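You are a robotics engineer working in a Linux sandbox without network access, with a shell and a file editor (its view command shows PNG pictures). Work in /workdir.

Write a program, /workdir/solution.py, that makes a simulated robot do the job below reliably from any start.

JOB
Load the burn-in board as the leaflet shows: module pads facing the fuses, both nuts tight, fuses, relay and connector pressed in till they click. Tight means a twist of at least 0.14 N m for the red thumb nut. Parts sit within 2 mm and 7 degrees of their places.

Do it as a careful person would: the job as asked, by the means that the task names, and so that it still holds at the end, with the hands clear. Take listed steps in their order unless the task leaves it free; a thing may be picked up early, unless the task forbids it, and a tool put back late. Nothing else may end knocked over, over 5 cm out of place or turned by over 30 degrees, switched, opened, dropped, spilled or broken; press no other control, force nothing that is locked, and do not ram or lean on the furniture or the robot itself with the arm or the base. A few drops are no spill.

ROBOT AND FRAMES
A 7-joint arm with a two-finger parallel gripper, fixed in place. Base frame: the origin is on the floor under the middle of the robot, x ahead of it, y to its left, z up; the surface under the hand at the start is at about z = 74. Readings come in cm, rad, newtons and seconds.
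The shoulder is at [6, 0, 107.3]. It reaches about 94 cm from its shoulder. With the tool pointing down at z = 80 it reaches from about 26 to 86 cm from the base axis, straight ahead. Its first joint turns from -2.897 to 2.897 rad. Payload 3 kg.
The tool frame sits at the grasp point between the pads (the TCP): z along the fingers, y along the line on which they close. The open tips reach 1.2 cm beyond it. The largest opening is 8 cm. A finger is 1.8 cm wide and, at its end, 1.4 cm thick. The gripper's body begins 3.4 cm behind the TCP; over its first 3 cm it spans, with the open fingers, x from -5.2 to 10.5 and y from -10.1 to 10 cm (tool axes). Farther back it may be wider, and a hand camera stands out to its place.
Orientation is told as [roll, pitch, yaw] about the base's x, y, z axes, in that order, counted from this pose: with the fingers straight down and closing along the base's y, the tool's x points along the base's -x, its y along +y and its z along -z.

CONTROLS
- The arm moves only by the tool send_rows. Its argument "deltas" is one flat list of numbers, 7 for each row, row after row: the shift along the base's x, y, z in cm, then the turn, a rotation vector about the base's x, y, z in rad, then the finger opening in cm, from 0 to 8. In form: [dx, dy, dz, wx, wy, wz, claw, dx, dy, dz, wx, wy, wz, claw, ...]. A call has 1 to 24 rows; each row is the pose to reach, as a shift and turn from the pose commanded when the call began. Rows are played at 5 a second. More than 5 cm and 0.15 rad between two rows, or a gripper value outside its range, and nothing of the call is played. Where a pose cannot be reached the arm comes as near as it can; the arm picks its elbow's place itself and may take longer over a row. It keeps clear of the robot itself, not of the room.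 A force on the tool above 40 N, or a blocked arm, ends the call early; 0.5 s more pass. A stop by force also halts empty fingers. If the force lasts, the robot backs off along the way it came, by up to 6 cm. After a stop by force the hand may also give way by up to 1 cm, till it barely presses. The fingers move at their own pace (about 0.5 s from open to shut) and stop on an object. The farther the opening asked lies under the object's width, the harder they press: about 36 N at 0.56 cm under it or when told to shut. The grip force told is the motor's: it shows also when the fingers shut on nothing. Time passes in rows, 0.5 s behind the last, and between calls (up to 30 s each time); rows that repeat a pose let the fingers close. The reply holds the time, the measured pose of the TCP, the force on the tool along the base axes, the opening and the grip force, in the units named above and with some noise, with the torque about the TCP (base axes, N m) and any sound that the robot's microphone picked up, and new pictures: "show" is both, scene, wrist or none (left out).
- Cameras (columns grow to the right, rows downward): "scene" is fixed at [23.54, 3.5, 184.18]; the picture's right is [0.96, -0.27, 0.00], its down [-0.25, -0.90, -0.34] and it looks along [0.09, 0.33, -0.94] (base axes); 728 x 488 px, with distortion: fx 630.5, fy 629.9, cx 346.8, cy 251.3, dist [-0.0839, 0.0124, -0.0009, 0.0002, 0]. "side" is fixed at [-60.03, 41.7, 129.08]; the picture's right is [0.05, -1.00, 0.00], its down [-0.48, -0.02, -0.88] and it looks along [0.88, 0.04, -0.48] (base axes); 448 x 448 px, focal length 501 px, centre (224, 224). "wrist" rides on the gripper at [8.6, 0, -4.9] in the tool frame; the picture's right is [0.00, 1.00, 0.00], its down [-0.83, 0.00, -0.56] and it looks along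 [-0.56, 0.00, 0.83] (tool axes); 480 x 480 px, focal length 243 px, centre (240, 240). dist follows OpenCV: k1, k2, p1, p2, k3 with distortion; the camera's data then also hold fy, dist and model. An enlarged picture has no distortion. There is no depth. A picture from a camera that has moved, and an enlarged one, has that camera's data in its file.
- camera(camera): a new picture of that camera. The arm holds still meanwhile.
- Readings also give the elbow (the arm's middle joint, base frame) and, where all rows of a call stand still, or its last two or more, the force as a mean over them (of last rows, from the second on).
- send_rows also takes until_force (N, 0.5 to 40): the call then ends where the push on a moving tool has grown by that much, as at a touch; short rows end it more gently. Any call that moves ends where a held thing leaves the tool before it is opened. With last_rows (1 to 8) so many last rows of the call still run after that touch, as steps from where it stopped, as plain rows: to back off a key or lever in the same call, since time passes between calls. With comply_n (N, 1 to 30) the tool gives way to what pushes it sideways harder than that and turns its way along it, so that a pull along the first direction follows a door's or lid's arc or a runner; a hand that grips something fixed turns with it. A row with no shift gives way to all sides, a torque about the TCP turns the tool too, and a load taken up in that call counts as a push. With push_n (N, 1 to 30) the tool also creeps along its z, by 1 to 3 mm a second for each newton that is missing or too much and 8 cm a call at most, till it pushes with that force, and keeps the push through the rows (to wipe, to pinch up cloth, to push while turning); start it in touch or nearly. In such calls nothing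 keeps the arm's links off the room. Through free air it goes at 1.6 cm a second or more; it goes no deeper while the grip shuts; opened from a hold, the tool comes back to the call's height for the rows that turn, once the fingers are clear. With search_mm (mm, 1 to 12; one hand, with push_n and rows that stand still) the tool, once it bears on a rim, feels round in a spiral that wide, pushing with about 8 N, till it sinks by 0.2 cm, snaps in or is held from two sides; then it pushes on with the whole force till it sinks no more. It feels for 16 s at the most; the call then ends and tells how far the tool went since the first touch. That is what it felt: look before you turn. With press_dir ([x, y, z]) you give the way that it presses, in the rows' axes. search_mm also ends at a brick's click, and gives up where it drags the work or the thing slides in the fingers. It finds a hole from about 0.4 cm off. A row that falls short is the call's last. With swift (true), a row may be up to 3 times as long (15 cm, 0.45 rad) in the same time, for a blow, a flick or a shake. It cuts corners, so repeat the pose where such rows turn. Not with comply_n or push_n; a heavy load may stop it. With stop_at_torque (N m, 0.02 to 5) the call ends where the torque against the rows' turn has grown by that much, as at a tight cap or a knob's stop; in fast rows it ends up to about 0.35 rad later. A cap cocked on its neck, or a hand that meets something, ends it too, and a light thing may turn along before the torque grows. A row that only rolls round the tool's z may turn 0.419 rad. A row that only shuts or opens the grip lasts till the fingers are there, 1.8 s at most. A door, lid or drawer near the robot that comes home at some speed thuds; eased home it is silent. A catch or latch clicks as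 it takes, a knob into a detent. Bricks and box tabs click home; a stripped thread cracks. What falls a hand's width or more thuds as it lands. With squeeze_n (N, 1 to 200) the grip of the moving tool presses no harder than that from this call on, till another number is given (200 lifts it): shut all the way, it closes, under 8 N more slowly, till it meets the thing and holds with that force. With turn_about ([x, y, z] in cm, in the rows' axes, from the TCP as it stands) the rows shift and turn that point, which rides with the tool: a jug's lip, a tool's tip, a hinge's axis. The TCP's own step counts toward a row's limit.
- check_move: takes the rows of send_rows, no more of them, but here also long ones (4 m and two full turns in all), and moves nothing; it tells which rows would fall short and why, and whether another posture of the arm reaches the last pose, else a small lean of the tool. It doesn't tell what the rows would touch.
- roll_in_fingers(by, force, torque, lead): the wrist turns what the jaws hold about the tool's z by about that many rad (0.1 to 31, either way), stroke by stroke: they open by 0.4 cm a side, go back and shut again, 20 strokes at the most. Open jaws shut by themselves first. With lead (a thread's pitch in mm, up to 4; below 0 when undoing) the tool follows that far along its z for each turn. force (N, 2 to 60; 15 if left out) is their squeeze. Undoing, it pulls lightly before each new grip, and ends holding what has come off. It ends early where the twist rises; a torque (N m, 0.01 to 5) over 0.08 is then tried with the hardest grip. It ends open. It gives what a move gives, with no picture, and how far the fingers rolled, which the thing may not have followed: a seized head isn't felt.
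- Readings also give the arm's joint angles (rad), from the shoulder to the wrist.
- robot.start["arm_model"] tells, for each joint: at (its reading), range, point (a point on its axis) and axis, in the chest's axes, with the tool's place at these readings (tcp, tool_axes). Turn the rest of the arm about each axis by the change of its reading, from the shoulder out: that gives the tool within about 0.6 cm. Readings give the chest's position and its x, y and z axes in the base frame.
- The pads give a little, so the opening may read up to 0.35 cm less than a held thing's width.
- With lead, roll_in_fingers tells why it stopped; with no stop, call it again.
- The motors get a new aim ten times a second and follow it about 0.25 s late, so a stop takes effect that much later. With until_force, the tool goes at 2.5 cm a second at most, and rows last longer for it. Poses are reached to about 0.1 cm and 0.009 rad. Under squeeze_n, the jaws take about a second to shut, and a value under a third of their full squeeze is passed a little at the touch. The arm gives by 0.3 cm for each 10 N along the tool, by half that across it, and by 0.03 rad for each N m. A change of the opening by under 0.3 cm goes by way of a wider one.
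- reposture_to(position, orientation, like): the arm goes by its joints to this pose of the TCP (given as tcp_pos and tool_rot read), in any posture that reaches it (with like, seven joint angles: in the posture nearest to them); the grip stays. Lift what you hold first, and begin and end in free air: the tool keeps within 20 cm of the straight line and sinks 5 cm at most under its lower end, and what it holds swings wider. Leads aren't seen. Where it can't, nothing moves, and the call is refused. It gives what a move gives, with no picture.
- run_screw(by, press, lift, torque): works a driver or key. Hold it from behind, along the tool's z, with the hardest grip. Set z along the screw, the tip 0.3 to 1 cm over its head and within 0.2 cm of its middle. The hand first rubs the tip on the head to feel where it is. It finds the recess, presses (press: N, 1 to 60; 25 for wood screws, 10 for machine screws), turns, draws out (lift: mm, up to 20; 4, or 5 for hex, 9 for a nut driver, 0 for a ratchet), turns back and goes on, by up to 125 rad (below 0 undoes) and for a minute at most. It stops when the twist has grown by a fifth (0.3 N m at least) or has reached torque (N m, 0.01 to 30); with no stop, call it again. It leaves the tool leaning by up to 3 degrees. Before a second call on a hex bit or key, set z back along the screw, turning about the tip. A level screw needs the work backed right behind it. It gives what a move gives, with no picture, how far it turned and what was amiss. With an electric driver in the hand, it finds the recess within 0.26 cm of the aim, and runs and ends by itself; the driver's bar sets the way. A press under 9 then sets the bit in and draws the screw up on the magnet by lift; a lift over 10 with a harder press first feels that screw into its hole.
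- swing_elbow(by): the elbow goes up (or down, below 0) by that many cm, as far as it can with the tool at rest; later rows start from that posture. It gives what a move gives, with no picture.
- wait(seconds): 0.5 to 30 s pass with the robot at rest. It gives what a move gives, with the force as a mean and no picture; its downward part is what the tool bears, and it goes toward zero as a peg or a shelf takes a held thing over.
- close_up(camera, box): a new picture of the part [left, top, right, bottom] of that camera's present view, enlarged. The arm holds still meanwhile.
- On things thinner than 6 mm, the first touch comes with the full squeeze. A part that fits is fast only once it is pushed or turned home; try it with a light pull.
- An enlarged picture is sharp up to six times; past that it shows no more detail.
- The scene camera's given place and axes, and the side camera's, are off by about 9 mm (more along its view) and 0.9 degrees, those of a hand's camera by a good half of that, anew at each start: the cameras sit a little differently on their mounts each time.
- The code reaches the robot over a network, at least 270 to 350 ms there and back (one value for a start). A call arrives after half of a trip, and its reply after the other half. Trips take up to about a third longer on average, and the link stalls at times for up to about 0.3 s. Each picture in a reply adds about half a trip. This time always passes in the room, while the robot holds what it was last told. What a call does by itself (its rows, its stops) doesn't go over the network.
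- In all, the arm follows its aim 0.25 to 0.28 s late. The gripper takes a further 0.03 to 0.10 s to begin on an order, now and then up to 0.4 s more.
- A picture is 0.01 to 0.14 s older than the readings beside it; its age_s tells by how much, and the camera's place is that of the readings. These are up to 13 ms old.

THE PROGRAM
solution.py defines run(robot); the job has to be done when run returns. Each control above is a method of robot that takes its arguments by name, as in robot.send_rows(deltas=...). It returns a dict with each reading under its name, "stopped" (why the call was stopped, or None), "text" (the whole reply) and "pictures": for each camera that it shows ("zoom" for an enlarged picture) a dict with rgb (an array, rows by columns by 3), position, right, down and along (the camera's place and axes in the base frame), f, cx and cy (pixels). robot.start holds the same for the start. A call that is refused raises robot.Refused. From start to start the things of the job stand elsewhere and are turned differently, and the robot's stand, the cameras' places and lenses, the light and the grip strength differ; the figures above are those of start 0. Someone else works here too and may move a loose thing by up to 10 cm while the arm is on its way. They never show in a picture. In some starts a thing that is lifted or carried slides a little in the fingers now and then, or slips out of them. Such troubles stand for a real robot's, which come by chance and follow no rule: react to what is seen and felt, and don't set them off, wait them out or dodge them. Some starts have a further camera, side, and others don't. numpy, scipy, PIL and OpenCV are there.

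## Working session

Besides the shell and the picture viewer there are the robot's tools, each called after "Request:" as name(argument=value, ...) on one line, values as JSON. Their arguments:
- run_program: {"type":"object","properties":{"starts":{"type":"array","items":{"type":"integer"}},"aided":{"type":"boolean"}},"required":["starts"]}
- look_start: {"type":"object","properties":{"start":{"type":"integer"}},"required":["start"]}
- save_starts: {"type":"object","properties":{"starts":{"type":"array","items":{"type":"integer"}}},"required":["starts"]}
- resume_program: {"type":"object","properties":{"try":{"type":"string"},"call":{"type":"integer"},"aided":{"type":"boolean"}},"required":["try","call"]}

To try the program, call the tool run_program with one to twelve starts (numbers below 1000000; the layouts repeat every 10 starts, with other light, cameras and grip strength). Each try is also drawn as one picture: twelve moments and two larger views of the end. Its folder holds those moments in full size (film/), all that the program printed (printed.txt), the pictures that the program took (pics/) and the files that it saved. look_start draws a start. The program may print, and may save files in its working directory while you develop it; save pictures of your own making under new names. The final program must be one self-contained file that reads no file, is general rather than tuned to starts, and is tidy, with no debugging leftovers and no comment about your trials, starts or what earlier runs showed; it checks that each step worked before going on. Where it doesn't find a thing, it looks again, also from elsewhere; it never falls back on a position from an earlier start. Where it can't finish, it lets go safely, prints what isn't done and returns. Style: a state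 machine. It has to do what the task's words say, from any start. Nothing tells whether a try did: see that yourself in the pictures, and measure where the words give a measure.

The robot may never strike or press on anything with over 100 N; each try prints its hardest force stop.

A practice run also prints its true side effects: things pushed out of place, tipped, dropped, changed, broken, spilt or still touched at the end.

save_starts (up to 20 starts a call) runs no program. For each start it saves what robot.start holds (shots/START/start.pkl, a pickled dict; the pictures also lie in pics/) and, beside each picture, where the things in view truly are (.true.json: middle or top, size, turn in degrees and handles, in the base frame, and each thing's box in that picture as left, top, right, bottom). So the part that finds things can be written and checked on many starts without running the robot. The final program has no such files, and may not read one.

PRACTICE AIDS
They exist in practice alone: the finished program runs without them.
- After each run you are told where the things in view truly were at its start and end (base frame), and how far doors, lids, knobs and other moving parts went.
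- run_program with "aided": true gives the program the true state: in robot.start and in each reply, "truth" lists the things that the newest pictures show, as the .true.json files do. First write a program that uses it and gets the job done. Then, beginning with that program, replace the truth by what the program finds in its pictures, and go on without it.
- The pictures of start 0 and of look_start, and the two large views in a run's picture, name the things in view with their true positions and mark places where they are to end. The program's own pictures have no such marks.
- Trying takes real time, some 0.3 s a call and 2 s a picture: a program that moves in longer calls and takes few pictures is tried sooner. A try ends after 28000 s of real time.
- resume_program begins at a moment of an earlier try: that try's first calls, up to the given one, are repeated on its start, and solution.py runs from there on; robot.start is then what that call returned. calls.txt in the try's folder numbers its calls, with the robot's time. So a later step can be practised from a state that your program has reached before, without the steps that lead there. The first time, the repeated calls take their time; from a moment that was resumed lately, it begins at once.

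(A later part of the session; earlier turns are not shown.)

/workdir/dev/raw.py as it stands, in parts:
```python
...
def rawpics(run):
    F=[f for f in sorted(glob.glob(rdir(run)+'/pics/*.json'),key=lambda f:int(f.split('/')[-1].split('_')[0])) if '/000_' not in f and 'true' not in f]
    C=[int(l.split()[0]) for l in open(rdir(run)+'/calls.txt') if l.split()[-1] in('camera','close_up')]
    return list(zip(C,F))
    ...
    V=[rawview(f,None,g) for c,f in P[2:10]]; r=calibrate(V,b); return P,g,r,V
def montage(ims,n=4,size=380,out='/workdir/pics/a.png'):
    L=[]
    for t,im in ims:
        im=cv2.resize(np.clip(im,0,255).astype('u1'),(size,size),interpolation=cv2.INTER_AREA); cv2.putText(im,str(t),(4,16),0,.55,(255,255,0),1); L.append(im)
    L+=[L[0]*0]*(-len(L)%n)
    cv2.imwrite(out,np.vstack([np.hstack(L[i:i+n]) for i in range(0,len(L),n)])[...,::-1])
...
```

Request:
run_program(starts=[180,181,182,183,184,185,186,187,678,189])

```text
start 180: the program ran to its end; ended at 1154 s after 655 calls; force stops 0; side effects: none; picture: runs/057_start180/film.png
truly, at the start (base frame, cm): camera module middle [-0.7, 50.8, 75.3], turned -158.0 degrees; lens hood middle [20.2, 34.3, 74.9], turned -172.0 degrees; camera module middle [25.2, 73.0, 75.3], turned 90.0 degrees; lens hood middle [26.8, 29.6, 74.9], turned 61.0 degrees; camera module middle [23.3, 62.5, 75.8], turned -45.0 degrees; lens hood middle [4.3, 57.1, 75.4], turned 162.0 degrees; camera module middle [15.9, 77.6, 75.3], turned 144.0 degrees; lens hood middle [11.6, 37.1, 74.9], turned 1.0 degrees; camera module middle [4.3, 47.3, 75.3], turned 174.0 degrees; lens hood middle [-5.2, 57.4, 74.9], turned -19.0 degrees; camera module middle [13.0, 55.0, 75.8], turned -174.0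 degrees; lens hood middle [29.1, 24.3, 74.9], turned -103.0 degrees; hold-down plate middle [56.6, 27.2, 76.5], turned -45.0 degrees; red thumb nut middle [40.2, 51.3, 74.7], turned 122.0 degrees; red thumb nut middle [44.5, 13.0, 75.2], turned -146.0 degrees; purple blade fuse middle [57.7, 12.9, 74.8], turned -38.0 degrees
truly, at the end (base frame, cm): camera module middle [31.1, 51.8, 77.0], turned -45.0 degrees; lens hood middle [35.6, 47.2, 78.3], turned 157.0 degrees; camera module middle [27.4, 48.0, 77.0], turned -45.0 degrees; lens hood middle [32.0, 43.4, 78.3], turned 31.0 degrees; camera module middle [35.4, 47.4, 77.0], turned -45.0 degrees; lens hood middle [31.3, 51.6, 78.4], turned 102.0 degrees; camera module middle [31.7, 43.6, 77.0], turned -46.0 degrees; lens hood middle [40.0, 42.8, 78.3], turned 1.0 degrees; camera module middle [36.1, 39.3, 77.0], turned -45.0 degrees; lens hood middle [36.3, 39.1, 78.3], turned -21.0 degrees; camera module middle [39.8, 43.0, 77.0], turned -45.0 degrees; lens hood middle [27.6, 47.8, 78.3], turned -42.0 degrees; hold-down plate middle [33.9, 45.3, 80.3], turned -45.0 degrees; red thumb nut middle [26.3, 52.8, 80.4], turned 139.0 degrees; red thumb nut middle [41.5, 37.5, 80.4], turned 146.0 degrees; purple blade fuse middle [21.0, 46.2, 76.6], turned -45.0 degrees
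module 1: in place
module 2: in place
module 3: in place
module 4: in place
module 5: in place
module 6: in place
hood 1: in place
hood 2: in place
hood 3: in place
hood 4: in place
hood 5: in place
hood 6: in place
plate: in place
nut 1: in place
nut 2: in place
running nut 2 down: 0.10 N m
tightening nut 1: 0.26 N m
tightening nut 2: 0.23 N m
purple fuse: clicked home
orange fuse: clicked home
red fuse: clicked home
relay: clicked home
connector: clicked home

start 181: the program ran to its end; ended at 1187 s after 697 calls; force stops 0; side effects: none; picture: runs/057_start181/film.png
truly, at the start (base frame, cm): camera module middle [65.8, 45.2, 75.3], turned -92.0 degrees; lens hood middle [50.6, 50.6, 74.9], turned 160.0 degrees; camera module middle [36.8, 28.9, 75.8], turned -109.0 degrees; lens hood middle [34.7, 20.9, 74.9], turned -111.0 degrees; camera module middle [30.7, 32.5, 75.3], turned -165.0 degrees; lens hood middle [38.7, 49.8, 74.9], turned -163.0 degrees; camera module middle [44.2, 48.3, 75.3], turned 150.0 degrees; lens hood middle [65.2, 32.3, 74.9], turned -98.0 degrees; camera module middle [60.5, 45.6, 75.3], turned 104.0 degrees; lens hood middle [29.2, 13.0, 74.9], turned -179.0 degrees; camera module middle [46.2, 40.4, 75.8], turned 163.0 degrees; lens hood middle [34.1, 16.9, 74.9], turned -146.0 degrees; hold-down plate middle [58.2, -28.0, 76.5], turned -48.0 degrees; red thumb nut middle [33.3, 4.8, 74.7], turned -13.0 degrees; red thumb nut middle [38.9, -37.3, 74.7], turned 27.0 degrees; purple blade fuse middle [44.6, -37.0, 74.3], turned -94.0 degrees
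truly, at the end (base frame, cm): camera module middle [53.3, 8.2, 77.0], turned -90.0 degrees; lens hood middle [53.3, 14.1, 78.4], turned -80.0 degrees; camera module middle [53.2, 2.0, 77.0], turned -90.0 degrees; lens hood middle [48.1, 14.1, 78.3], turned -81.0 degrees; camera module middle [53.2, 14.4, 77.0], turned -89.0 degrees; lens hood middle [53.3, 7.9, 78.4], turned 168.0 degrees; camera module middle [48.1, 8.3, 77.0], turned -90.0 degrees; lens hood middle [48.1, 7.9, 78.4], turned -69.0 degrees; camera module middle [48.0, 14.4, 77.0], turned -90.0 degrees; lens hood middle [48.1, 1.7, 78.4], turned 150.0 degrees; camera module middle [48.1, 2.0, 77.0], turned -90.0 degrees; lens hood middle [53.2, 1.6, 78.4], turned -146.0 degrees; hold-down plate middle [50.5, 7.8, 80.4], turned 90.0 degrees; red thumb nut middle [50.6, -2.9, 80.6], turned -103.0 degrees; red thumb nut middle [50.6, 18.7, 80.4], turned 118.0 degrees; purple blade fuse middle [42.2, 17.7, 76.7], turned -90.0 degrees
module 1: in place
module 2: in place
module 3: in place
module 4: in place
module 5: in place
module 6: in place
hood 1: in place
hood 2: in place
hood 3: in place
hood 4: in place
hood 5: in place
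hood 6: in place
plate: in place
nut 1: in place
nut 2: in place
running nut 2 down: 0.11 N m
tightening nut 1: 0.23 N m
tightening nut 2: 0.24 N m
purple fuse: clicked home
orange fuse: clicked home
red fuse: clicked home
relay: clicked home
connector: clicked home

start 182: the program ran to its end; ended at 1081 s after 649 calls; force stops 0; side effects: none; picture: runs/057_start182/film.png
truly, at the start (base frame, cm): camera module middle [-1.3, 67.1, 75.3], turned -78.0 degrees; lens hood middle [4.9, 45.0, 74.9], turned 165.0 degrees; camera module middle [20.2, 82.0, 75.3], turned -113.0 degrees; lens hood middle [20.5, 36.4, 74.9], turned 5.0 degrees; camera module middle [18.1, 55.7, 75.8], turned -21.0 degrees; lens hood middle [0.1, 50.4, 74.9], turned 50.0 degrees; camera module middle [-8.1, 62.8, 75.3], turned 44.0 degrees; lens hood middle [17.6, 38.8, 74.9], turned -157.0 degrees; camera module middle [14.1, 51.8, 75.8], turned -121.0 degrees; lens hood middle [3.4, 71.6, 74.9], turned 89.0 degrees; camera module middle [23.9, 75.1, 75.3], turned 152.0 degrees; lens hood middle [8.9, 41.4, 74.9], turned -117.0 degrees; hold-down plate middle [56.6, 27.2, 76.5], turned -45.0 degrees; red thumb nut middle [31.3, 21.2, 74.7], turned 110.0 degrees; red thumb nut middle [49.3, 7.4, 75.2], turned 87.0 degrees; purple blade fuse middle [41.3, 15.6, 74.8], turned -21.0 degrees
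truly, at the end (base frame, cm): camera module middle [31.8, 43.7, 77.0], turned -45.0 degrees; lens hood middle [32.0, 43.4, 78.3], turned 134.0 degrees; camera module middle [36.1, 39.3, 77.0], turned -45.0 degrees; lens hood middle [40.1, 42.6, 78.3], turned 5.0 degrees; camera module middle [31.0, 51.8, 77.0], turned -45.0 degrees; lens hood middle [36.4, 39.0, 78.3], turned 48.0 degrees; camera module middle [27.4, 48.1, 77.0], turned -45.0 degrees; lens hood middle [35.6, 47.1, 78.3], turned 172.0 degrees; camera module middle [39.8, 42.9, 77.0], turned -45.0 degrees; lens hood middle [27.6, 47.9, 78.3], turned 119.0 degrees; camera module middle [35.4, 47.3, 77.0], turned -45.0 degrees; lens hood middle [31.3, 51.6, 78.3], turned -177.0 degrees; hold-down plate middle [33.9, 45.2, 80.3], turned 135.0 degrees; red thumb nut middle [26.2, 52.9, 80.4], turned -95.0 degrees; red thumb nut middle [41.4, 37.6, 80.4], turned 136.0 degrees; purple blade fuse middle [20.9, 46.3, 76.6], turned -45.0 degrees
module 1: in place
module 2: in place
module 3: in place
module 4: in place
module 5: in place
module 6: in place
hood 1: in place
hood 2: in place
hood 3: in place
hood 4: in place
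hood 5: in place
hood 6: in place
plate: in place
nut 1: in place
nut 2: in place
running nut 2 down: 0.12 N m
tightening nut 1: 0.22 N m
tightening nut 2: 0.22 N m
purple fuse: clicked home
orange fuse: clicked home
red fuse: clicked home
relay: clicked home
connector: clicked home

start 183: the program ran to its end; ended at 1163 s after 669 calls; force stops 0; side effects: none; picture: runs/057_start183/film.png
truly, at the start (base frame, cm): camera module middle [78.7, 5.9, 75.3], turned 63.0 degrees; lens hood middle [59.1, -4.5, 75.4], turned -13.0 degrees; camera module middle [63.6, -8.8, 75.8], turned 86.0 degrees; lens hood middle [52.1, -0.2, 74.9], turned -16.0 degrees; camera module middle [72.1, 13.0, 75.3], turned 140.0 degrees; lens hood middle [58.6, 9.4, 74.9], turned -87.0 degrees; camera module middle [45.0, -6.1, 75.3], turned 144.0 degrees; lens hood middle [81.5, -1.5, 74.9], turned 3.0 degrees; camera module middle [86.4, -11.5, 75.3], turned -85.0 degrees; lens hood middle [39.0, -11.7, 74.9], turned 65.0 degrees; camera module middle [41.9, -15.3, 75.3], turned -132.0 degrees; lens hood middle [68.4, -24.1, 74.7], turned -37.0 degrees; hold-down plate middle [25.8, -58.6, 76.0], turned -31.0 degrees; red thumb nut middle [38.5, -50.4, 75.2], turned -144.0 degrees; red thumb nut middle [34.2, -23.5, 74.7], turned -89.0 degrees; purple blade fuse middle [36.5, -19.6, 74.3], turned -37.0 degrees
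truly, at the end (base frame, cm): camera module middle [50.8, -24.6, 77.0], turned -135.0 degrees; lens hood middle [54.1, -28.5, 78.4], turned -44.0 degrees; camera module middle [55.2, -20.2, 77.0], turned -135.0 degrees; lens hood middle [55.0, -20.5, 78.3], turned 15.0 degrees; camera module middle [58.8, -23.8, 77.0], turned -134.0 degrees; lens hood middle [50.5, -24.8, 78.3], turned -86.0 degrees; camera module middle [50.0, -32.6, 77.0], turned -135.0 degrees; lens hood middle [49.7, -32.9, 78.4], turned -3.0 degrees; camera module middle [46.4, -29.0, 77.0], turned -135.0 degrees; lens hood middle [58.5, -24.1, 78.4], turned 93.0 degrees; camera module middle [54.4, -28.2, 77.0], turned -135.0 degrees; lens hood middle [46.1, -29.2, 78.3], turned -97.0 degrees; hold-down plate middle [52.3, -26.7, 80.3], turned 45.0 degrees; red thumb nut middle [44.7, -34.3, 80.4], turned -113.0 degrees; red thumb nut middle [59.9, -19.0, 80.4], turned 163.0 degrees; purple blade fuse middle [53.3, -13.8, 76.7], turned -135.0 degrees
module 1: in place
module 2: in place
module 3: in place
module 4: in place
module 5: in place
module 6: in place
hood 1: in place
hood 2: in place
hood 3: in place
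hood 4: in place
hood 5: in place
hood 6: in place
plate: in place
nut 1: in place
nut 2: in place
running nut 2 down: 0.10 N m
tightening nut 1: 0.23 N m
tightening nut 2: 0.29 N m
purple fuse: clicked home
orange fuse: clicked home
red fuse: clicked home
relay: clicked home
connector: clicked home

start 184: the program ran to its end; ended at 1389 s after 758 calls; force stops 0; side effects: none; picture: runs/057_start184/film.png
truly, at the start (base frame, cm): camera module middle [46.4, 41.2, 75.8], turned 87.0 degrees; lens hood middle [34.6, 22.6, 74.9], turned -172.0 degrees; camera module middle [37.2, 32.5, 75.8], turned 74.0 degrees; lens hood middle [45.8, 53.4, 74.9], turned -140.0 degrees; camera module middle [34.0, 17.8, 75.3], turned 95.0 degrees; lens hood middle [43.4, 46.7, 75.4], turned -166.0 degrees; camera module middle [31.5, 43.2, 75.3], turned 74.0 degrees; lens hood middle [32.0, 38.3, 74.9], turned 116.0 degrees; camera module middle [66.4, 48.3, 75.3], turned -152.0 degrees; lens hood middle [40.1, 42.2, 75.4], turned -117.0 degrees; camera module middle [64.2, 41.7, 75.3], turned -146.0 degrees; lens hood middle [33.9, 7.1, 74.9], turned -74.0 degrees; hold-down plate middle [60.5, -17.1, 76.1], turned -165.0 degrees; red thumb nut middle [49.9, -36.2, 74.7], turned 105.0 degrees; red thumb nut middle [32.0, 2.4, 74.7], turned -179.0 degrees; purple blade fuse middle [45.2, -25.1, 74.8], turned 35.0 degrees
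truly, at the end (base frame, cm): camera module middle [53.4, 7.0, 77.0], turned -91.0 degrees; lens hood middle [53.5, 12.9, 78.3], turned -173.0 degrees; camera module middle [53.4, 13.3, 77.0], turned -91.0 degrees; lens hood middle [48.3, 19.1, 78.4], turned -111.0 degrees; camera module middle [48.2, 7.1, 77.0], turned -91.0 degrees; lens hood middle [48.2, 12.9, 78.3], turned -168.0 degrees; camera module middle [48.2, 13.3, 77.0], turned -91.0 degrees; lens hood middle [53.3, 6.7, 78.3], turned 116.0 degrees; camera module middle [53.5, 19.4, 77.0], turned -91.0 degrees; lens hood middle [53.5, 19.1, 78.4], turned -178.0 degrees; camera module middle [48.3, 19.4, 77.0], turned -91.0 degrees; lens hood middle [48.2, 6.7, 78.3], turned -105.0 degrees; hold-down plate middle [50.9, 12.9, 80.3], turned -91.0 degrees; red thumb nut middle [50.9, 23.6, 80.5], turned 108.0 degrees; red thumb nut middle [50.7, 2.0, 80.4], turned 145.0 degrees; purple blade fuse middle [42.5, 22.8, 76.6], turned -91.0 degrees
module 1: in place
module 2: in place
module 3: in place
module 4: the part has slipped out of the fingers
module 4: in place
module 5: in place
module 6: in place
hood 1: in place
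hood 2: in place
hood 3: in place
hood 4: in place
hood 5: in place
hood 6: in place
plate: in place
nut 1: in place
nut 2: in place
running nut 2 down: 0.11 N m
tightening nut 1: 0.23 N m
tightening nut 2: 0.27 N m
purple fuse: clicked home
orange fuse: clicked home
red fuse: clicked home
relay: clicked home
connector: clicked home

start 185: the program ran to its end; ended at 1366 s after 777 calls; force stops 0; side effects: none; picture: runs/057_start185/film.png
truly, at the start (base frame, cm): camera module middle [16.2, 51.7, 75.3], turned -6.0 degrees; lens hood middle [33.4, 73.0, 74.9], turned -131.0 degrees; camera module middle [-4.4, 72.0, 75.3], turned -96.0 degrees; lens hood middle [6.2, 71.8, 75.4], turned 149.0 degrees; camera module middle [25.5, 74.5, 75.8], turned -45.0 degrees; lens hood middle [24.5, 47.5, 74.9], turned 80.0 degrees; camera module middle [1.1, 81.7, 75.3], turned 1.0 degrees; lens hood middle [21.5, 43.3, 74.9], turned 15.0 degrees; camera module middle [-1.4, 63.4, 75.3], turned 33.0 degrees; lens hood middle [6.9, 59.5, 74.9], turned 105.0 degrees; camera module middle [28.5, 84.0, 75.3], turned 19.0 degrees; lens hood middle [12.6, 72.8, 75.4], turned 134.0 degrees; hold-down plate middle [66.3, 33.2, 76.5], turned 111.0 degrees; red thumb nut middle [62.8, 15.5, 74.7], turned -103.0 degrees; red thumb nut middle [47.3, 23.7, 75.2], turned -78.0 degrees; purple blade fuse middle [46.7, 17.7, 74.3], turned 149.0 degrees
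truly, at the end (base frame, cm): camera module middle [43.1, 53.1, 77.0], turned -46.0 degrees; lens hood middle [31.0, 58.1, 78.3], turned -103.0 degrees; camera module middle [38.9, 57.5, 77.0], turned -46.0 degrees; lens hood middle [35.4, 53.6, 78.3], turned 148.0 degrees; camera module middle [30.8, 58.4, 77.0], turned -46.0 degrees; lens hood middle [43.3, 52.8, 78.4], turned 49.0 degrees; camera module middle [35.2, 53.8, 77.0], turned -46.0 degrees; lens hood middle [39.1, 57.2, 78.3], turned 14.0 degrees; camera module middle [34.6, 62.0, 77.0], turned -46.0 degrees; lens hood middle [39.7, 49.3, 78.3], turned 104.0 degrees; camera module middle [39.5, 49.5, 77.0], turned -46.0 degrees; hold-down plate middle [37.3, 55.3, 80.3], turned 134.0 degrees; red thumb nut middle [29.7, 63.2, 80.4], turned 43.0 degrees; red thumb nut middle [44.8, 47.7, 80.4], turned 21.0 degrees; purple blade fuse middle [24.4, 56.6, 76.6], turned -46.0 degrees; orange blade fuse middle [27.2, 53.8, 76.6], turned -46.0 degrees
module 1: in place
module 2: in place
module 3: in place
module 4: in place
module 5: in place
module 6: in place
hood 1: in place
hood 2: in place
hood 3: in place
hood 4: in place
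hood 5: in place
hood 6: in place
plate: in place
nut 1: in place
nut 2: in place
running nut 2 down: 0.13 N m
tightening nut 1: 0.22 N m
tightening nut 2: 0.27 N m
purple fuse: clicked home
orange fuse: the part does not sit well in the fingers
orange fuse: clicked home
red fuse: clicked home
relay: the part has slipped out of the fingers
relay: clicked home
connector: clicked home

start 186: the program ran to its end; ended at 1301 s after 761 calls; force stops 0; side effects: none; picture: runs/057_start186/film.png
truly, at the start (base frame, cm): camera module middle [60.7, 49.3, 75.8], turned -90.0 degrees; lens hood middle [63.0, 54.8, 74.9], turned 51.0 degrees; camera module middle [51.1, 47.4, 75.8], turned 155.0 degrees; lens hood middle [69.4, 54.8, 74.9], turned 60.0 degrees; camera module middle [39.3, 28.2, 75.3], turned -75.0 degrees; lens hood middle [41.9, 47.3, 75.4], turned -93.0 degrees; camera module middle [68.8, 47.5, 75.3], turned 59.0 degrees; lens hood middle [60.3, 43.2, 75.4], turned 5.0 degrees; camera module middle [52.5, 58.3, 75.3], turned 119.0 degrees; lens hood middle [36.2, 20.2, 74.9], turned -51.0 degrees; camera module middle [65.0, 16.2, 75.3], turned 103.0 degrees; lens hood middle [39.4, 23.9, 74.9], turned -5.0 degrees; hold-down plate middle [50.9, -31.6, 76.2], turned -2.0 degrees; red thumb nut middle [40.5, 5.8, 74.7], turned 70.0 degrees; red thumb nut middle [41.6, -17.3, 75.2], turned 87.0 degrees; purple blade fuse middle [53.8, -19.3, 74.8], turned -128.0 degrees
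truly, at the end (base frame, cm): camera module middle [53.3, 24.5, 77.0], turned -90.0 degrees; lens hood middle [53.3, 24.2, 78.3], turned -9.0 degrees; camera module middle [58.5, 18.2, 77.0], turned -90.0 degrees; lens hood middle [53.4, 11.8, 78.4], turned 32.0 degrees; camera module middle [58.5, 24.4, 77.0], turned -90.0 degrees; lens hood middle [58.5, 24.1, 78.3], turned -152.0 degrees; camera module middle [53.4, 12.1, 77.0], turned -90.0 degrees; lens hood middle [53.2, 18.0, 78.3], turned 4.0 degrees; camera module middle [58.6, 12.2, 77.0], turned -90.0 degrees; lens hood middle [58.6, 17.9, 78.3], turned -51.0 degrees; camera module middle [53.3, 18.4, 77.0], turned -90.0 degrees; lens hood middle [58.6, 11.9, 78.3], turned -35.0 degrees; hold-down plate middle [55.9, 17.9, 80.3], turned 90.0 degrees; red thumb nut middle [55.9, 28.7, 80.4], turned 172.0 degrees; red thumb nut middle [56.0, 7.1, 80.4], turned -179.0 degrees; purple blade fuse middle [47.5, 27.7, 76.6], turned -90.0 degrees
module 1: in place
module 2: in place
module 3: in place
module 4: in place
module 5: in place
module 6: the part has slipped out of the fingers
module 6: in place
hood 1: in place
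hood 2: in place
hood 3: in place
hood 4: in place
hood 5: in place
hood 6: in place
plate: in place
nut 1: in place
nut 2: in place
running nut 2 down: 0.13 N m
tightening nut 1: 0.23 N m
tightening nut 2: 0.41 N m
purple fuse: the fuse has not come upright
purple fuse: the part does not sit well in the fingers
purple fuse: clicked home
orange fuse: clicked home
red fuse: clicked home
relay: clicked home
connector: clicked home

start 187: the program ran to its end; ended at 1154 s after 702 calls; force stops 1, the hardest at 40 N; side effects: none; picture: runs/057_start187/film.png
truly, at the start (base frame, cm): camera module middle [48.2, 58.6, 75.3], turned 136.0 degrees; lens hood middle [38.8, 59.0, 74.9], turned 58.0 degrees; camera module middle [35.4, 49.6, 75.3], turned -123.0 degrees; lens hood middle [35.2, 33.8, 74.9], turned 116.0 degrees; camera module middle [34.8, 17.6, 75.3], turned 84.0 degrees; lens hood middle [65.9, 44.8, 74.9], turned -175.0 degrees; camera module middle [44.7, 39.3, 75.8], turned -180.0 degrees; lens hood middle [37.7, 23.2, 74.9], turned 167.0 degrees; camera module middle [55.4, 59.9, 75.3], turned -59.0 degrees; lens hood middle [41.2, 15.6, 74.9], turned -61.0 degrees; camera module middle [51.4, 36.8, 75.8], turned -5.0 degrees; lens hood middle [37.7, 9.6, 74.9], turned -57.0 degrees; hold-down plate middle [59.4, -16.7, 76.5], turned -87.0 degrees; red thumb nut middle [36.1, 3.1, 74.7], turned -66.0 degrees; red thumb nut middle [42.0, -25.5, 74.7], turned -40.0 degrees; purple blade fuse middle [53.1, 0.0, 74.8], turned -50.0 degrees
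truly, at the end (base frame, cm): camera module middle [53.3, 18.3, 77.0], turned -90.0 degrees; lens hood middle [53.3, 11.8, 78.4], turned 28.0 degrees; camera module middle [58.5, 18.2, 77.0], turned -90.0 degrees; lens hood middle [58.5, 11.7, 78.3], turned 85.0 degrees; camera module middle [53.3, 12.1, 77.0], turned -91.0 degrees; lens hood middle [58.5, 17.8, 78.3], turned -147.0 degrees; camera module middle [58.5, 12.0, 77.0], turned -90.0 degrees; lens hood middle [53.4, 24.2, 78.3], turned -163.0 degrees; camera module middle [53.4, 24.5, 77.0], turned -91.0 degrees; lens hood middle [58.5, 24.1, 78.3], turned 29.0 degrees; camera module middle [58.6, 24.4, 77.0], turned -90.0 degrees; lens hood middle [53.3, 18.0, 78.3], turned -58.0 degrees; hold-down plate middle [55.9, 17.8, 80.3], turned 90.0 degrees; red thumb nut middle [55.9, 7.0, 80.4], turned 39.0 degrees; red thumb nut middle [56.1, 28.6, 80.4], turned 94.0 degrees; purple blade fuse middle [47.6, 27.7, 76.6], turned -91.0 degrees
module 1: the part is not found where it was seen
module 1: in place
module 2: in place
module 3: in place
module 4: in place
module 5: in place
module 6: in place
hood 1: in place
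hood 2: in place
hood 3: in place
hood 4: in place
hood 5: in place
hood 6: in place
plate: in place
nut 1: in place
nut 2: in place
running nut 2 down: 0.11 N m
tightening nut 1: 0.22 N m
tightening nut 2: 0.23 N m
purple fuse: the part has slipped out of the fingers
purple fuse: clicked home
orange fuse: clicked home
red fuse: clicked home
relay: clicked home
connector: clicked home

start 678: the program ran to its end; ended at 1093 s after 638 calls; force stops 0; side effects: none; picture: runs/057_start678/film.png
truly, at the start (base frame, cm): camera module middle [30.8, 72.3, 75.3], turned -130.0 degrees; lens hood middle [26.5, 61.2, 75.5], turned -153.0 degrees; camera module middle [13.8, 44.6, 75.8], turned -177.0 degrees; lens hood middle [30.1, 21.2, 74.9], turned -5.0 degrees; camera module middle [54.1, 38.1, 75.3], turned -46.0 degrees; lens hood middle [14.0, 33.2, 74.9], turned 34.0 degrees; camera module middle [8.2, 64.4, 75.3], turned 50.0 degrees; lens hood middle [14.9, 37.7, 74.9], turned 149.0 degrees; camera module middle [20.3, 71.1, 75.3], turned 28.0 degrees; lens hood middle [17.8, 35.9, 74.9], turned 65.0 degrees; camera module middle [21.7, 30.1, 75.3], turned -109.0 degrees; lens hood middle [7.2, 43.7, 74.9], turned -38.0 degrees; hold-down plate middle [71.5, 21.5, 76.0], turned 56.0 degrees; red thumb nut middle [54.4, 19.8, 75.2], turned -13.0 degrees; red thumb nut middle [43.5, 6.5, 74.7], turned -33.0 degrees; purple blade fuse middle [33.6, 17.2, 74.3], turned 73.0 degrees
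truly, at the end (base frame, cm): camera module middle [38.7, 36.4, 77.0], turned -46.0 degrees; lens hood middle [43.5, 31.8, 78.3], turned 150.0 degrees; camera module middle [46.9, 35.6, 77.0], turned -45.0 degrees; lens hood middle [47.1, 35.4, 78.3], turned -4.0 degrees; camera module middle [43.2, 32.0, 77.0], turned -45.0 degrees; lens hood middle [38.2, 44.2, 78.3], turned 34.0 degrees; camera module middle [42.4, 40.0, 77.0], turned -45.0 degrees; lens hood middle [39.0, 36.1, 78.3], turned 150.0 degrees; camera module middle [34.4, 40.8, 77.0], turned -45.0 degrees; lens hood middle [34.6, 40.6, 78.3], turned 6.0 degrees; camera module middle [38.0, 44.4, 77.0], turned -45.0 degrees; lens hood middle [42.6, 39.8, 78.3], turned -38.0 degrees; hold-down plate middle [40.9, 37.9, 80.3], turned 135.0 degrees; red thumb nut middle [33.3, 45.6, 80.4], turned 123.0 degrees; red thumb nut middle [48.5, 30.2, 80.4], turned 66.0 degrees; purple blade fuse middle [28.0, 38.9, 76.6], turned -45.0 degrees
module 1: in place
module 2: in place
module 3: in place
module 4: in place
module 5: in place
module 6: in place
hood 1: in place
hood 2: in place
hood 3: in place
hood 4: in place
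hood 5: in place
hood 6: in place
plate: in place
nut 1: in place
nut 2: in place
running nut 2 down: 0.17 N m
tightening nut 1: 0.23 N m
tightening nut 2: 0.24 N m
purple fuse: clicked home
orange fuse: clicked home
red fuse: clicked home
relay: clicked home
connector: clicked home

start 189: the program ran to its end; ended at 1385 s after 765 calls; force stops 2, the hardest at 40 N; side effects: none; picture: runs/057_start189/film.png
truly, at the start (base frame, cm): camera module middle [60.3, 11.8, 75.8], turned -117.0 degrees; lens hood middle [63.5, 20.5, 74.9], turned 121.0 degrees; camera module middle [70.1, -1.6, 75.8], turned -135.0 degrees; lens hood middle [61.3, 23.1, 74.9], turned 23.0 degrees; camera module middle [70.9, 24.5, 75.3], turned 131.0 degrees; lens hood middle [88.8, -8.1, 74.9], turned 44.0 degrees; camera module middle [46.5, 12.9, 75.3], turned -177.0 degrees; lens hood middle [76.8, -4.9, 74.9], turned -75.0 degrees; camera module middle [37.5, -5.2, 75.3], turned -50.0 degrees; lens hood middle [79.6, 4.2, 74.9], turned 126.0 degrees; camera module middle [54.5, 18.5, 75.3], turned -54.0 degrees; lens hood middle [59.9, 3.6, 75.4], turned 131.0 degrees; hold-down plate middle [28.9, -46.1, 76.5], turned -126.0 degrees; red thumb nut middle [11.1, -32.5, 75.2], turned 132.0 degrees; red thumb nut middle [10.6, -43.3, 74.7], turned 119.0 degrees; purple blade fuse middle [24.1, -23.1, 74.8], turned -126.0 degrees
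truly, at the end (base frame, cm): camera module middle [42.7, -18.4, 77.0], turned -136.0 degrees; lens hood middle [42.5, -18.7, 78.3], turned 59.0 degrees; camera module middle [50.7, -17.9, 77.0], turned -136.0 degrees; lens hood middle [46.9, -14.2, 78.3], turned 54.0 degrees; camera module middle [47.1, -14.0, 77.0], turned -136.0 degrees; camera module middle [55.1, -13.5, 77.0], turned -136.0 degrees; lens hood middle [46.1, -22.4, 78.3], turned -48.0 degrees; camera module middle [51.5, -9.8, 77.0], turned -136.0 degrees; camera module middle [46.3, -22.1, 77.0], turned -136.0 degrees; lens hood middle [51.3, -10.0, 78.3], turned 129.0 degrees; hold-down plate middle [48.6, -16.3, 80.3], turned -136.0 degrees; red thumb nut middle [56.3, -8.7, 80.4], turned 137.0 degrees; red thumb nut middle [40.9, -23.8, 80.4], turned 75.0 degrees; purple blade fuse middle [49.8, -3.3, 76.6], turned -136.0 degrees; orange blade fuse middle [46.9, -6.1, 76.6], turned -136.0 degrees; red blade fuse middle [44.1, -8.9, 76.6], turned 44.0 degrees
module 1: in place
module 2: in place
module 3: in place
module 4: in place
module 5: the part is not found where it was seen
module 5: in place
module 6: the part has slipped out of the fingers
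module 6: the part is not found where it was seen
module 6: in place
hood 1: in place
hood 2: in place
hood 3: in place
hood 4: in place
hood 5: in place
hood 6: in place
plate: in place
nut 1: in place
nut 2: in place
running nut 2 down: stopped in row 2: the force on the tool passed its limit at 40 N (the readings are from after the stop)
running nut 2 down: stopped in row 2: the force on the tool passed its limit at 40 N (the readings are from after the stop)
running nut 2 down: 0.11 N m
tightening nut 1: 0.22 N m
tightening nut 2: 0.22 N m
purple fuse: clicked home
orange fuse: clicked home
red fuse: the part does not sit well in the fingers
red fuse: clicked home
relay: clicked home
connector: clicked home
```

```bash
cd /workdir; cmp solution.py dev/final_2311.py && echo same; cd dev; export PYTHONPATH=$PYTHONPATH:.; cat > t99.py <<'E'
from raw import *
S=[180,181,182,183,184,185,186,187,678,189]; ims=[]
for s in S:
    P=rawpics(f'057_start{s}'); ims.append((s,np.array(Image.open(P[-1][1][:-5]+'.png').convert('RGB'))))
L=[]
for s in S:
    im=np.array(Image.open(f'/workdir/runs/057_start{s}/film.png').convert('RGB'))
    a=np.vstack([im[0:200,0:320],im[400:600,960:1280]]).copy(); cv2.putText(a,str(s),(250,20),0,.7,(255,255,0),2); L.append(a)
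cv2.imwrite('/workdir/pics/b.png',np.vstack([np.hstack(L[:5]),np.hstack(L[5:])])[...,::-1])
L=[]
for s in S:
    im=np.array(Image.open(f'/workdir/runs/057_start{s}/film.png').convert('RGB')); a=im[600:1000,760:1160].copy(); cv2.putText(a,str(s),(5,20),0,.7,(255,255,0),2); L.append(a)
cv2.imwrite('/workdir/pics/a.png',np.vstack([np.hstack(L[:5]),np.hstack(L[5:])])[...,::-1])
E
python3 t99.py; ls ../runs/057_start189 ../runs/057_start189/film
```

```text
same
../runs/057_start189:
calls.txt
film
film.png
pics
printed.txt
solution.py

../runs/057_start189/film:
00_0s.png
01_46s.png
02_86s.png
03_141s.png
04_199s.png
05_330s.png
06_463s.png
07_673s.png
08_792s.png
09_978s.png
10_1146s.png
11_1385s.png
```

View /workdir/pics/a.png

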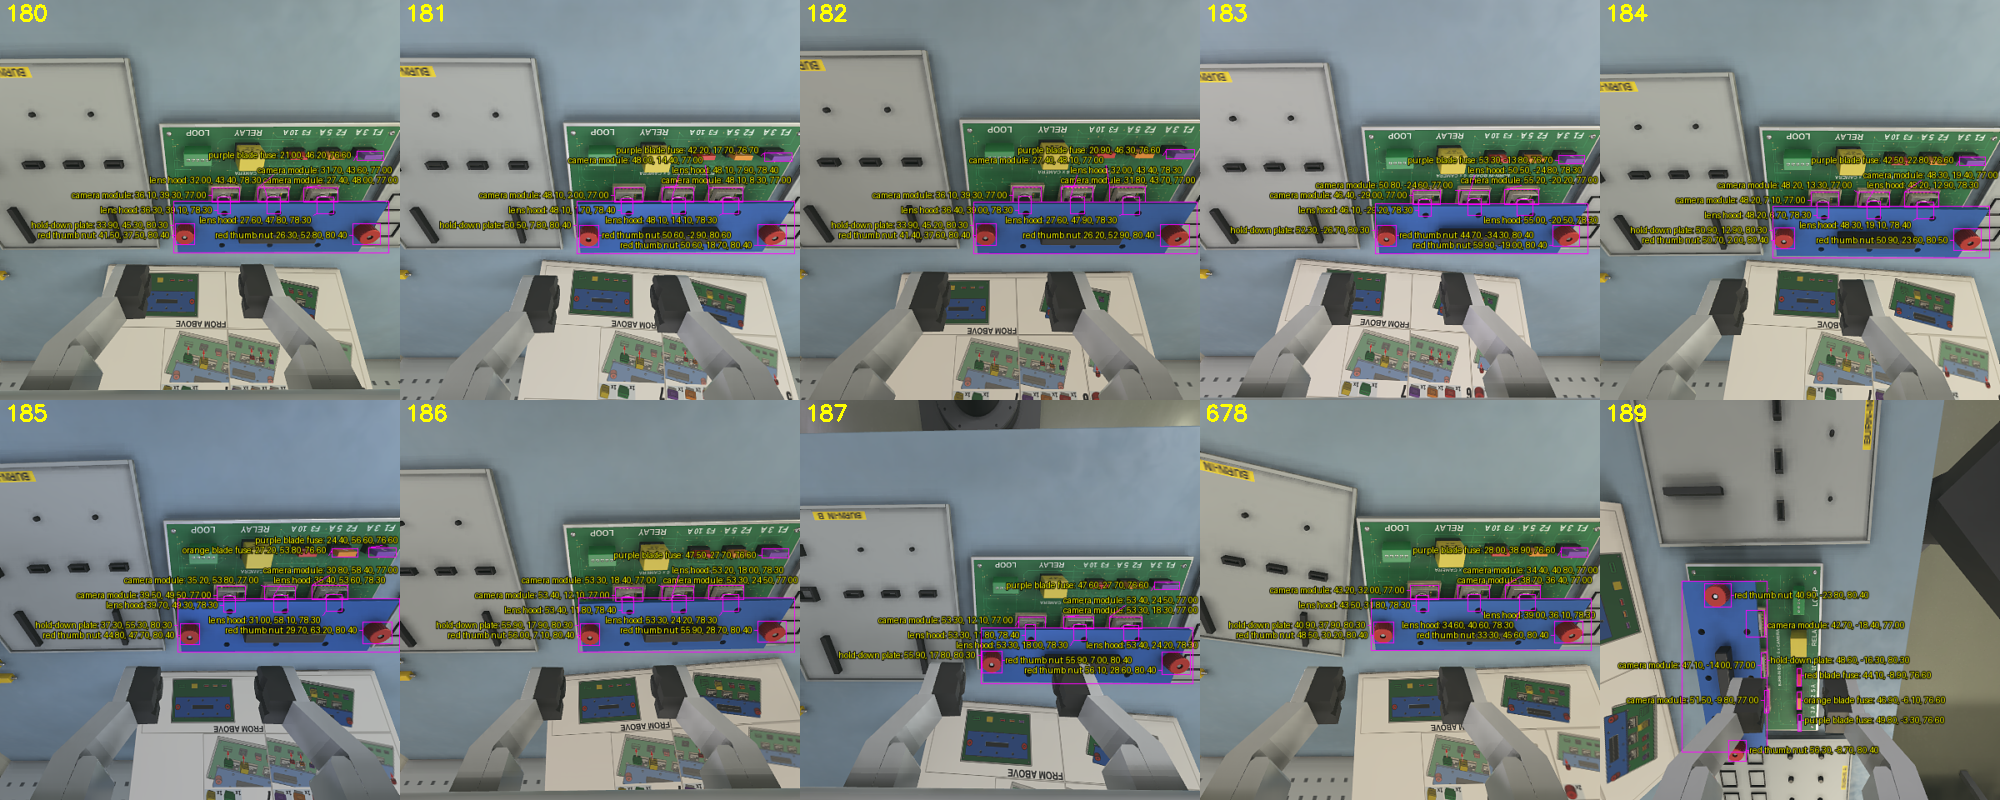

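View /workdir/pics/b.png

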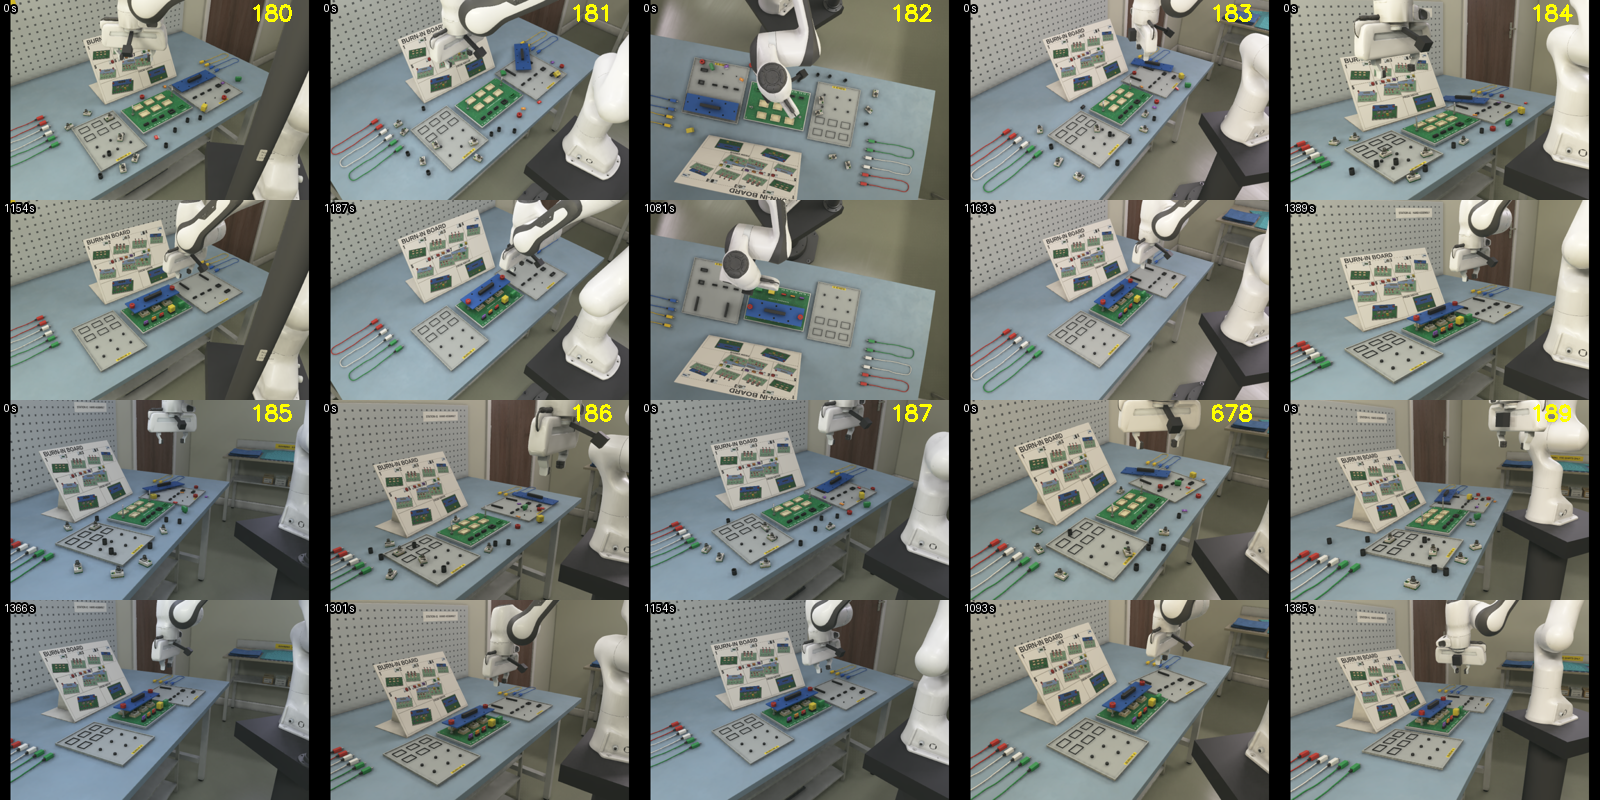

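```bash
cd /workdir/dev; export PYTHONPATH=$PYTHONPATH:.; cat > t100.py <<'E'
from raw import *
ims=[]
for s in (185,189):
    P=rawpics(f'057_start{s}'); I=[np.array(Image.open(f[:-5]+'.png').convert('RGB')) for c,f in P]
    def blue(im):
        im=im.astype(int); return np.mean((im[...,2]>im[...,0]*2.0)&(im[...,2]>im[...,1]*1.25)&(im[...,2]>70))
    k=[i for i in range(60,len(I)) if blue(I[i])>0.09][0]
    ims+=[(f'{s}:{P[i][0]}',I[i]) for i in (k-9,k-5,k-1,k+2,k+3)]
montage(ims,5,390)
E
python3 t100.py; cat ../runs/057_start*/printed.txt | grep -c slipped; cat ../runs/057_start*/printed.txt | grep -c "not done"; cmp ../solution.py ../runs/057_start189/solution.py && echo "solution.py is the file that ran"; grep -n -i -E "start [0-9]|run [0-9]|trial|debug|TODO|open\(|pickle" ../solution.py
```

```text
5
0
solution.py is the file that ran
```

View /workdir/pics/a.png

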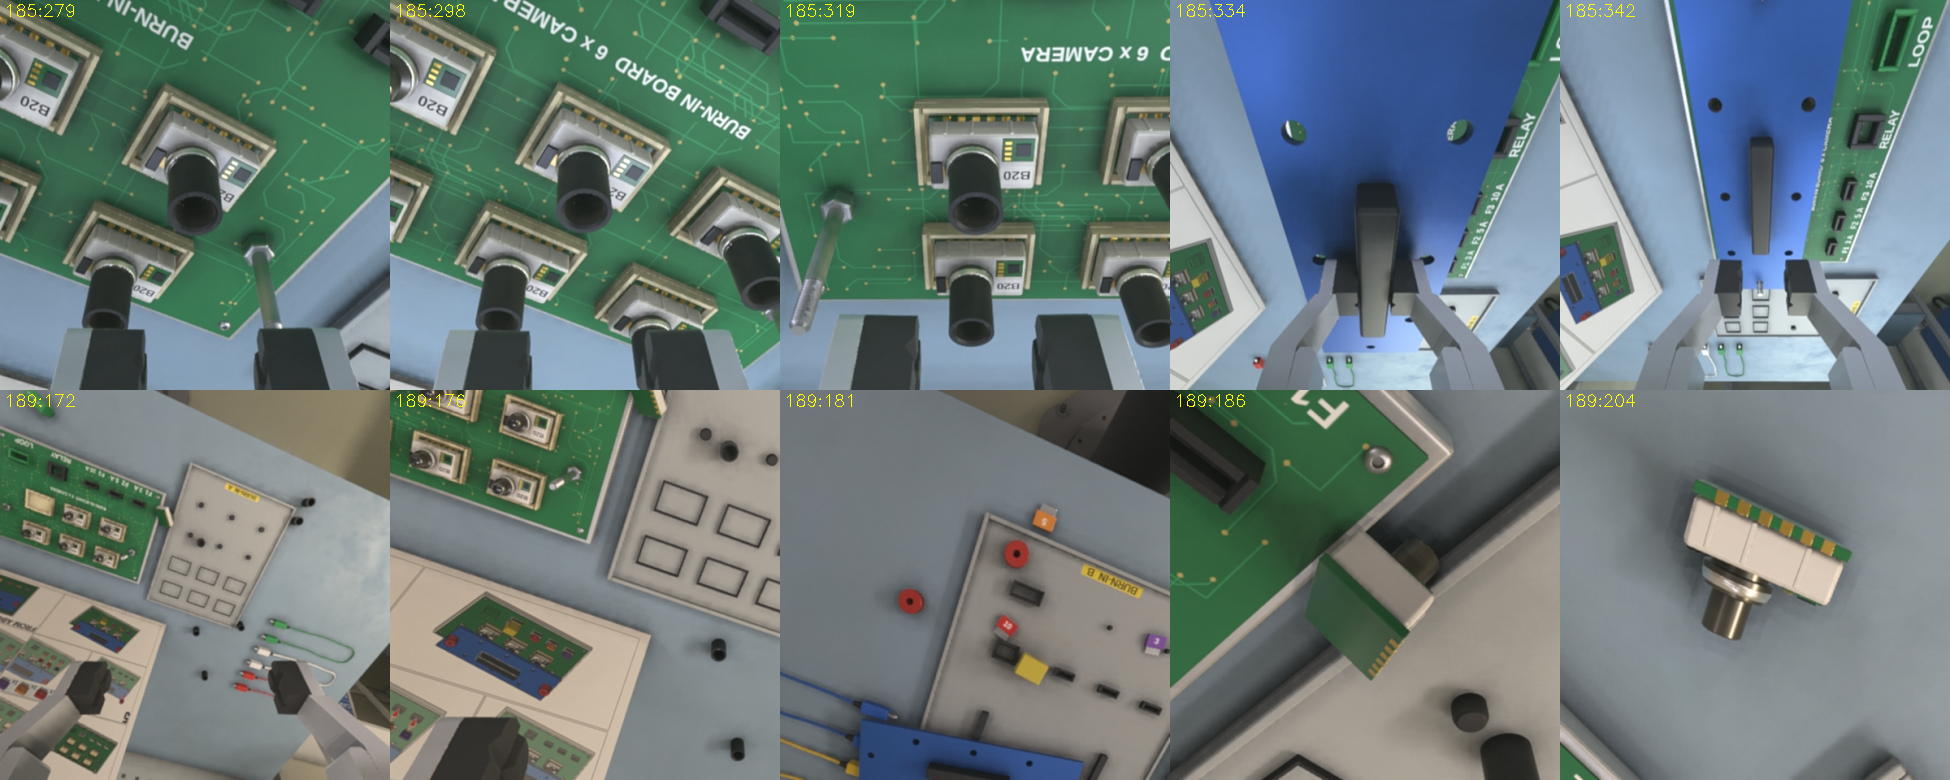

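```bash
cd /workdir/dev; export PYTHONPATH=$PYTHONPATH:.; sed -i 's/for s in (185,189)/for s in (189,)/; s/range(60,len(I))/[n for n,(c,f) in enumerate(P) if c>300]/; s/(k-9,k-5,k-1,k+2,k+3)/(k-13,k-9,k-5,k-1,k+3)/' t100.py; python3 t100.py
```

```text
(no output)
```

View /workdir/pics/a.png

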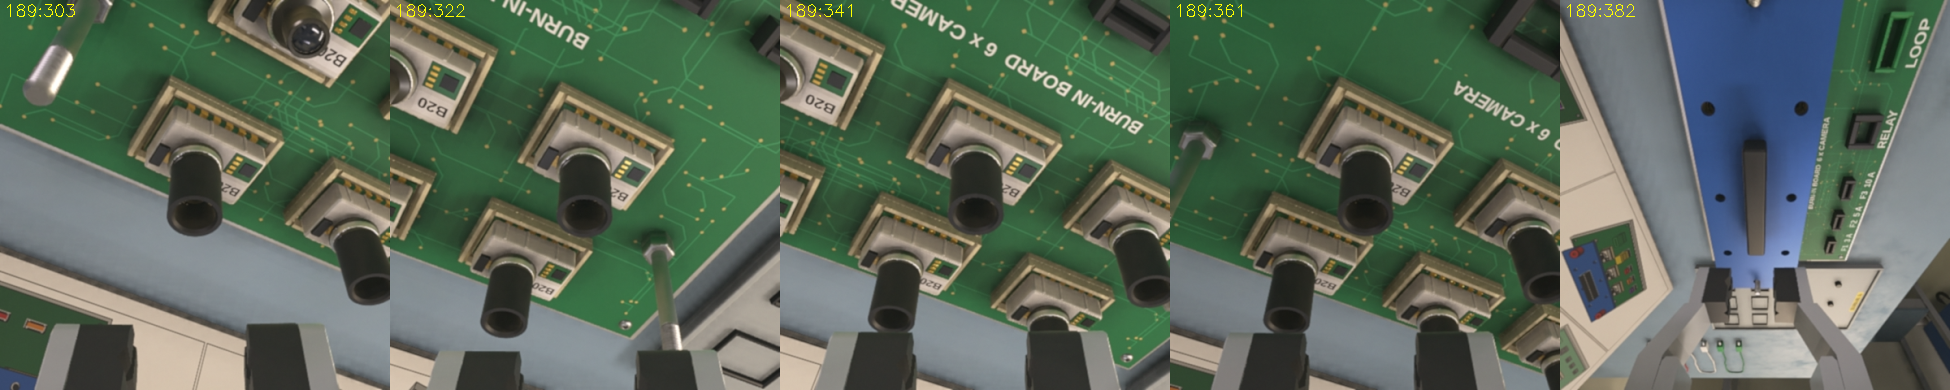

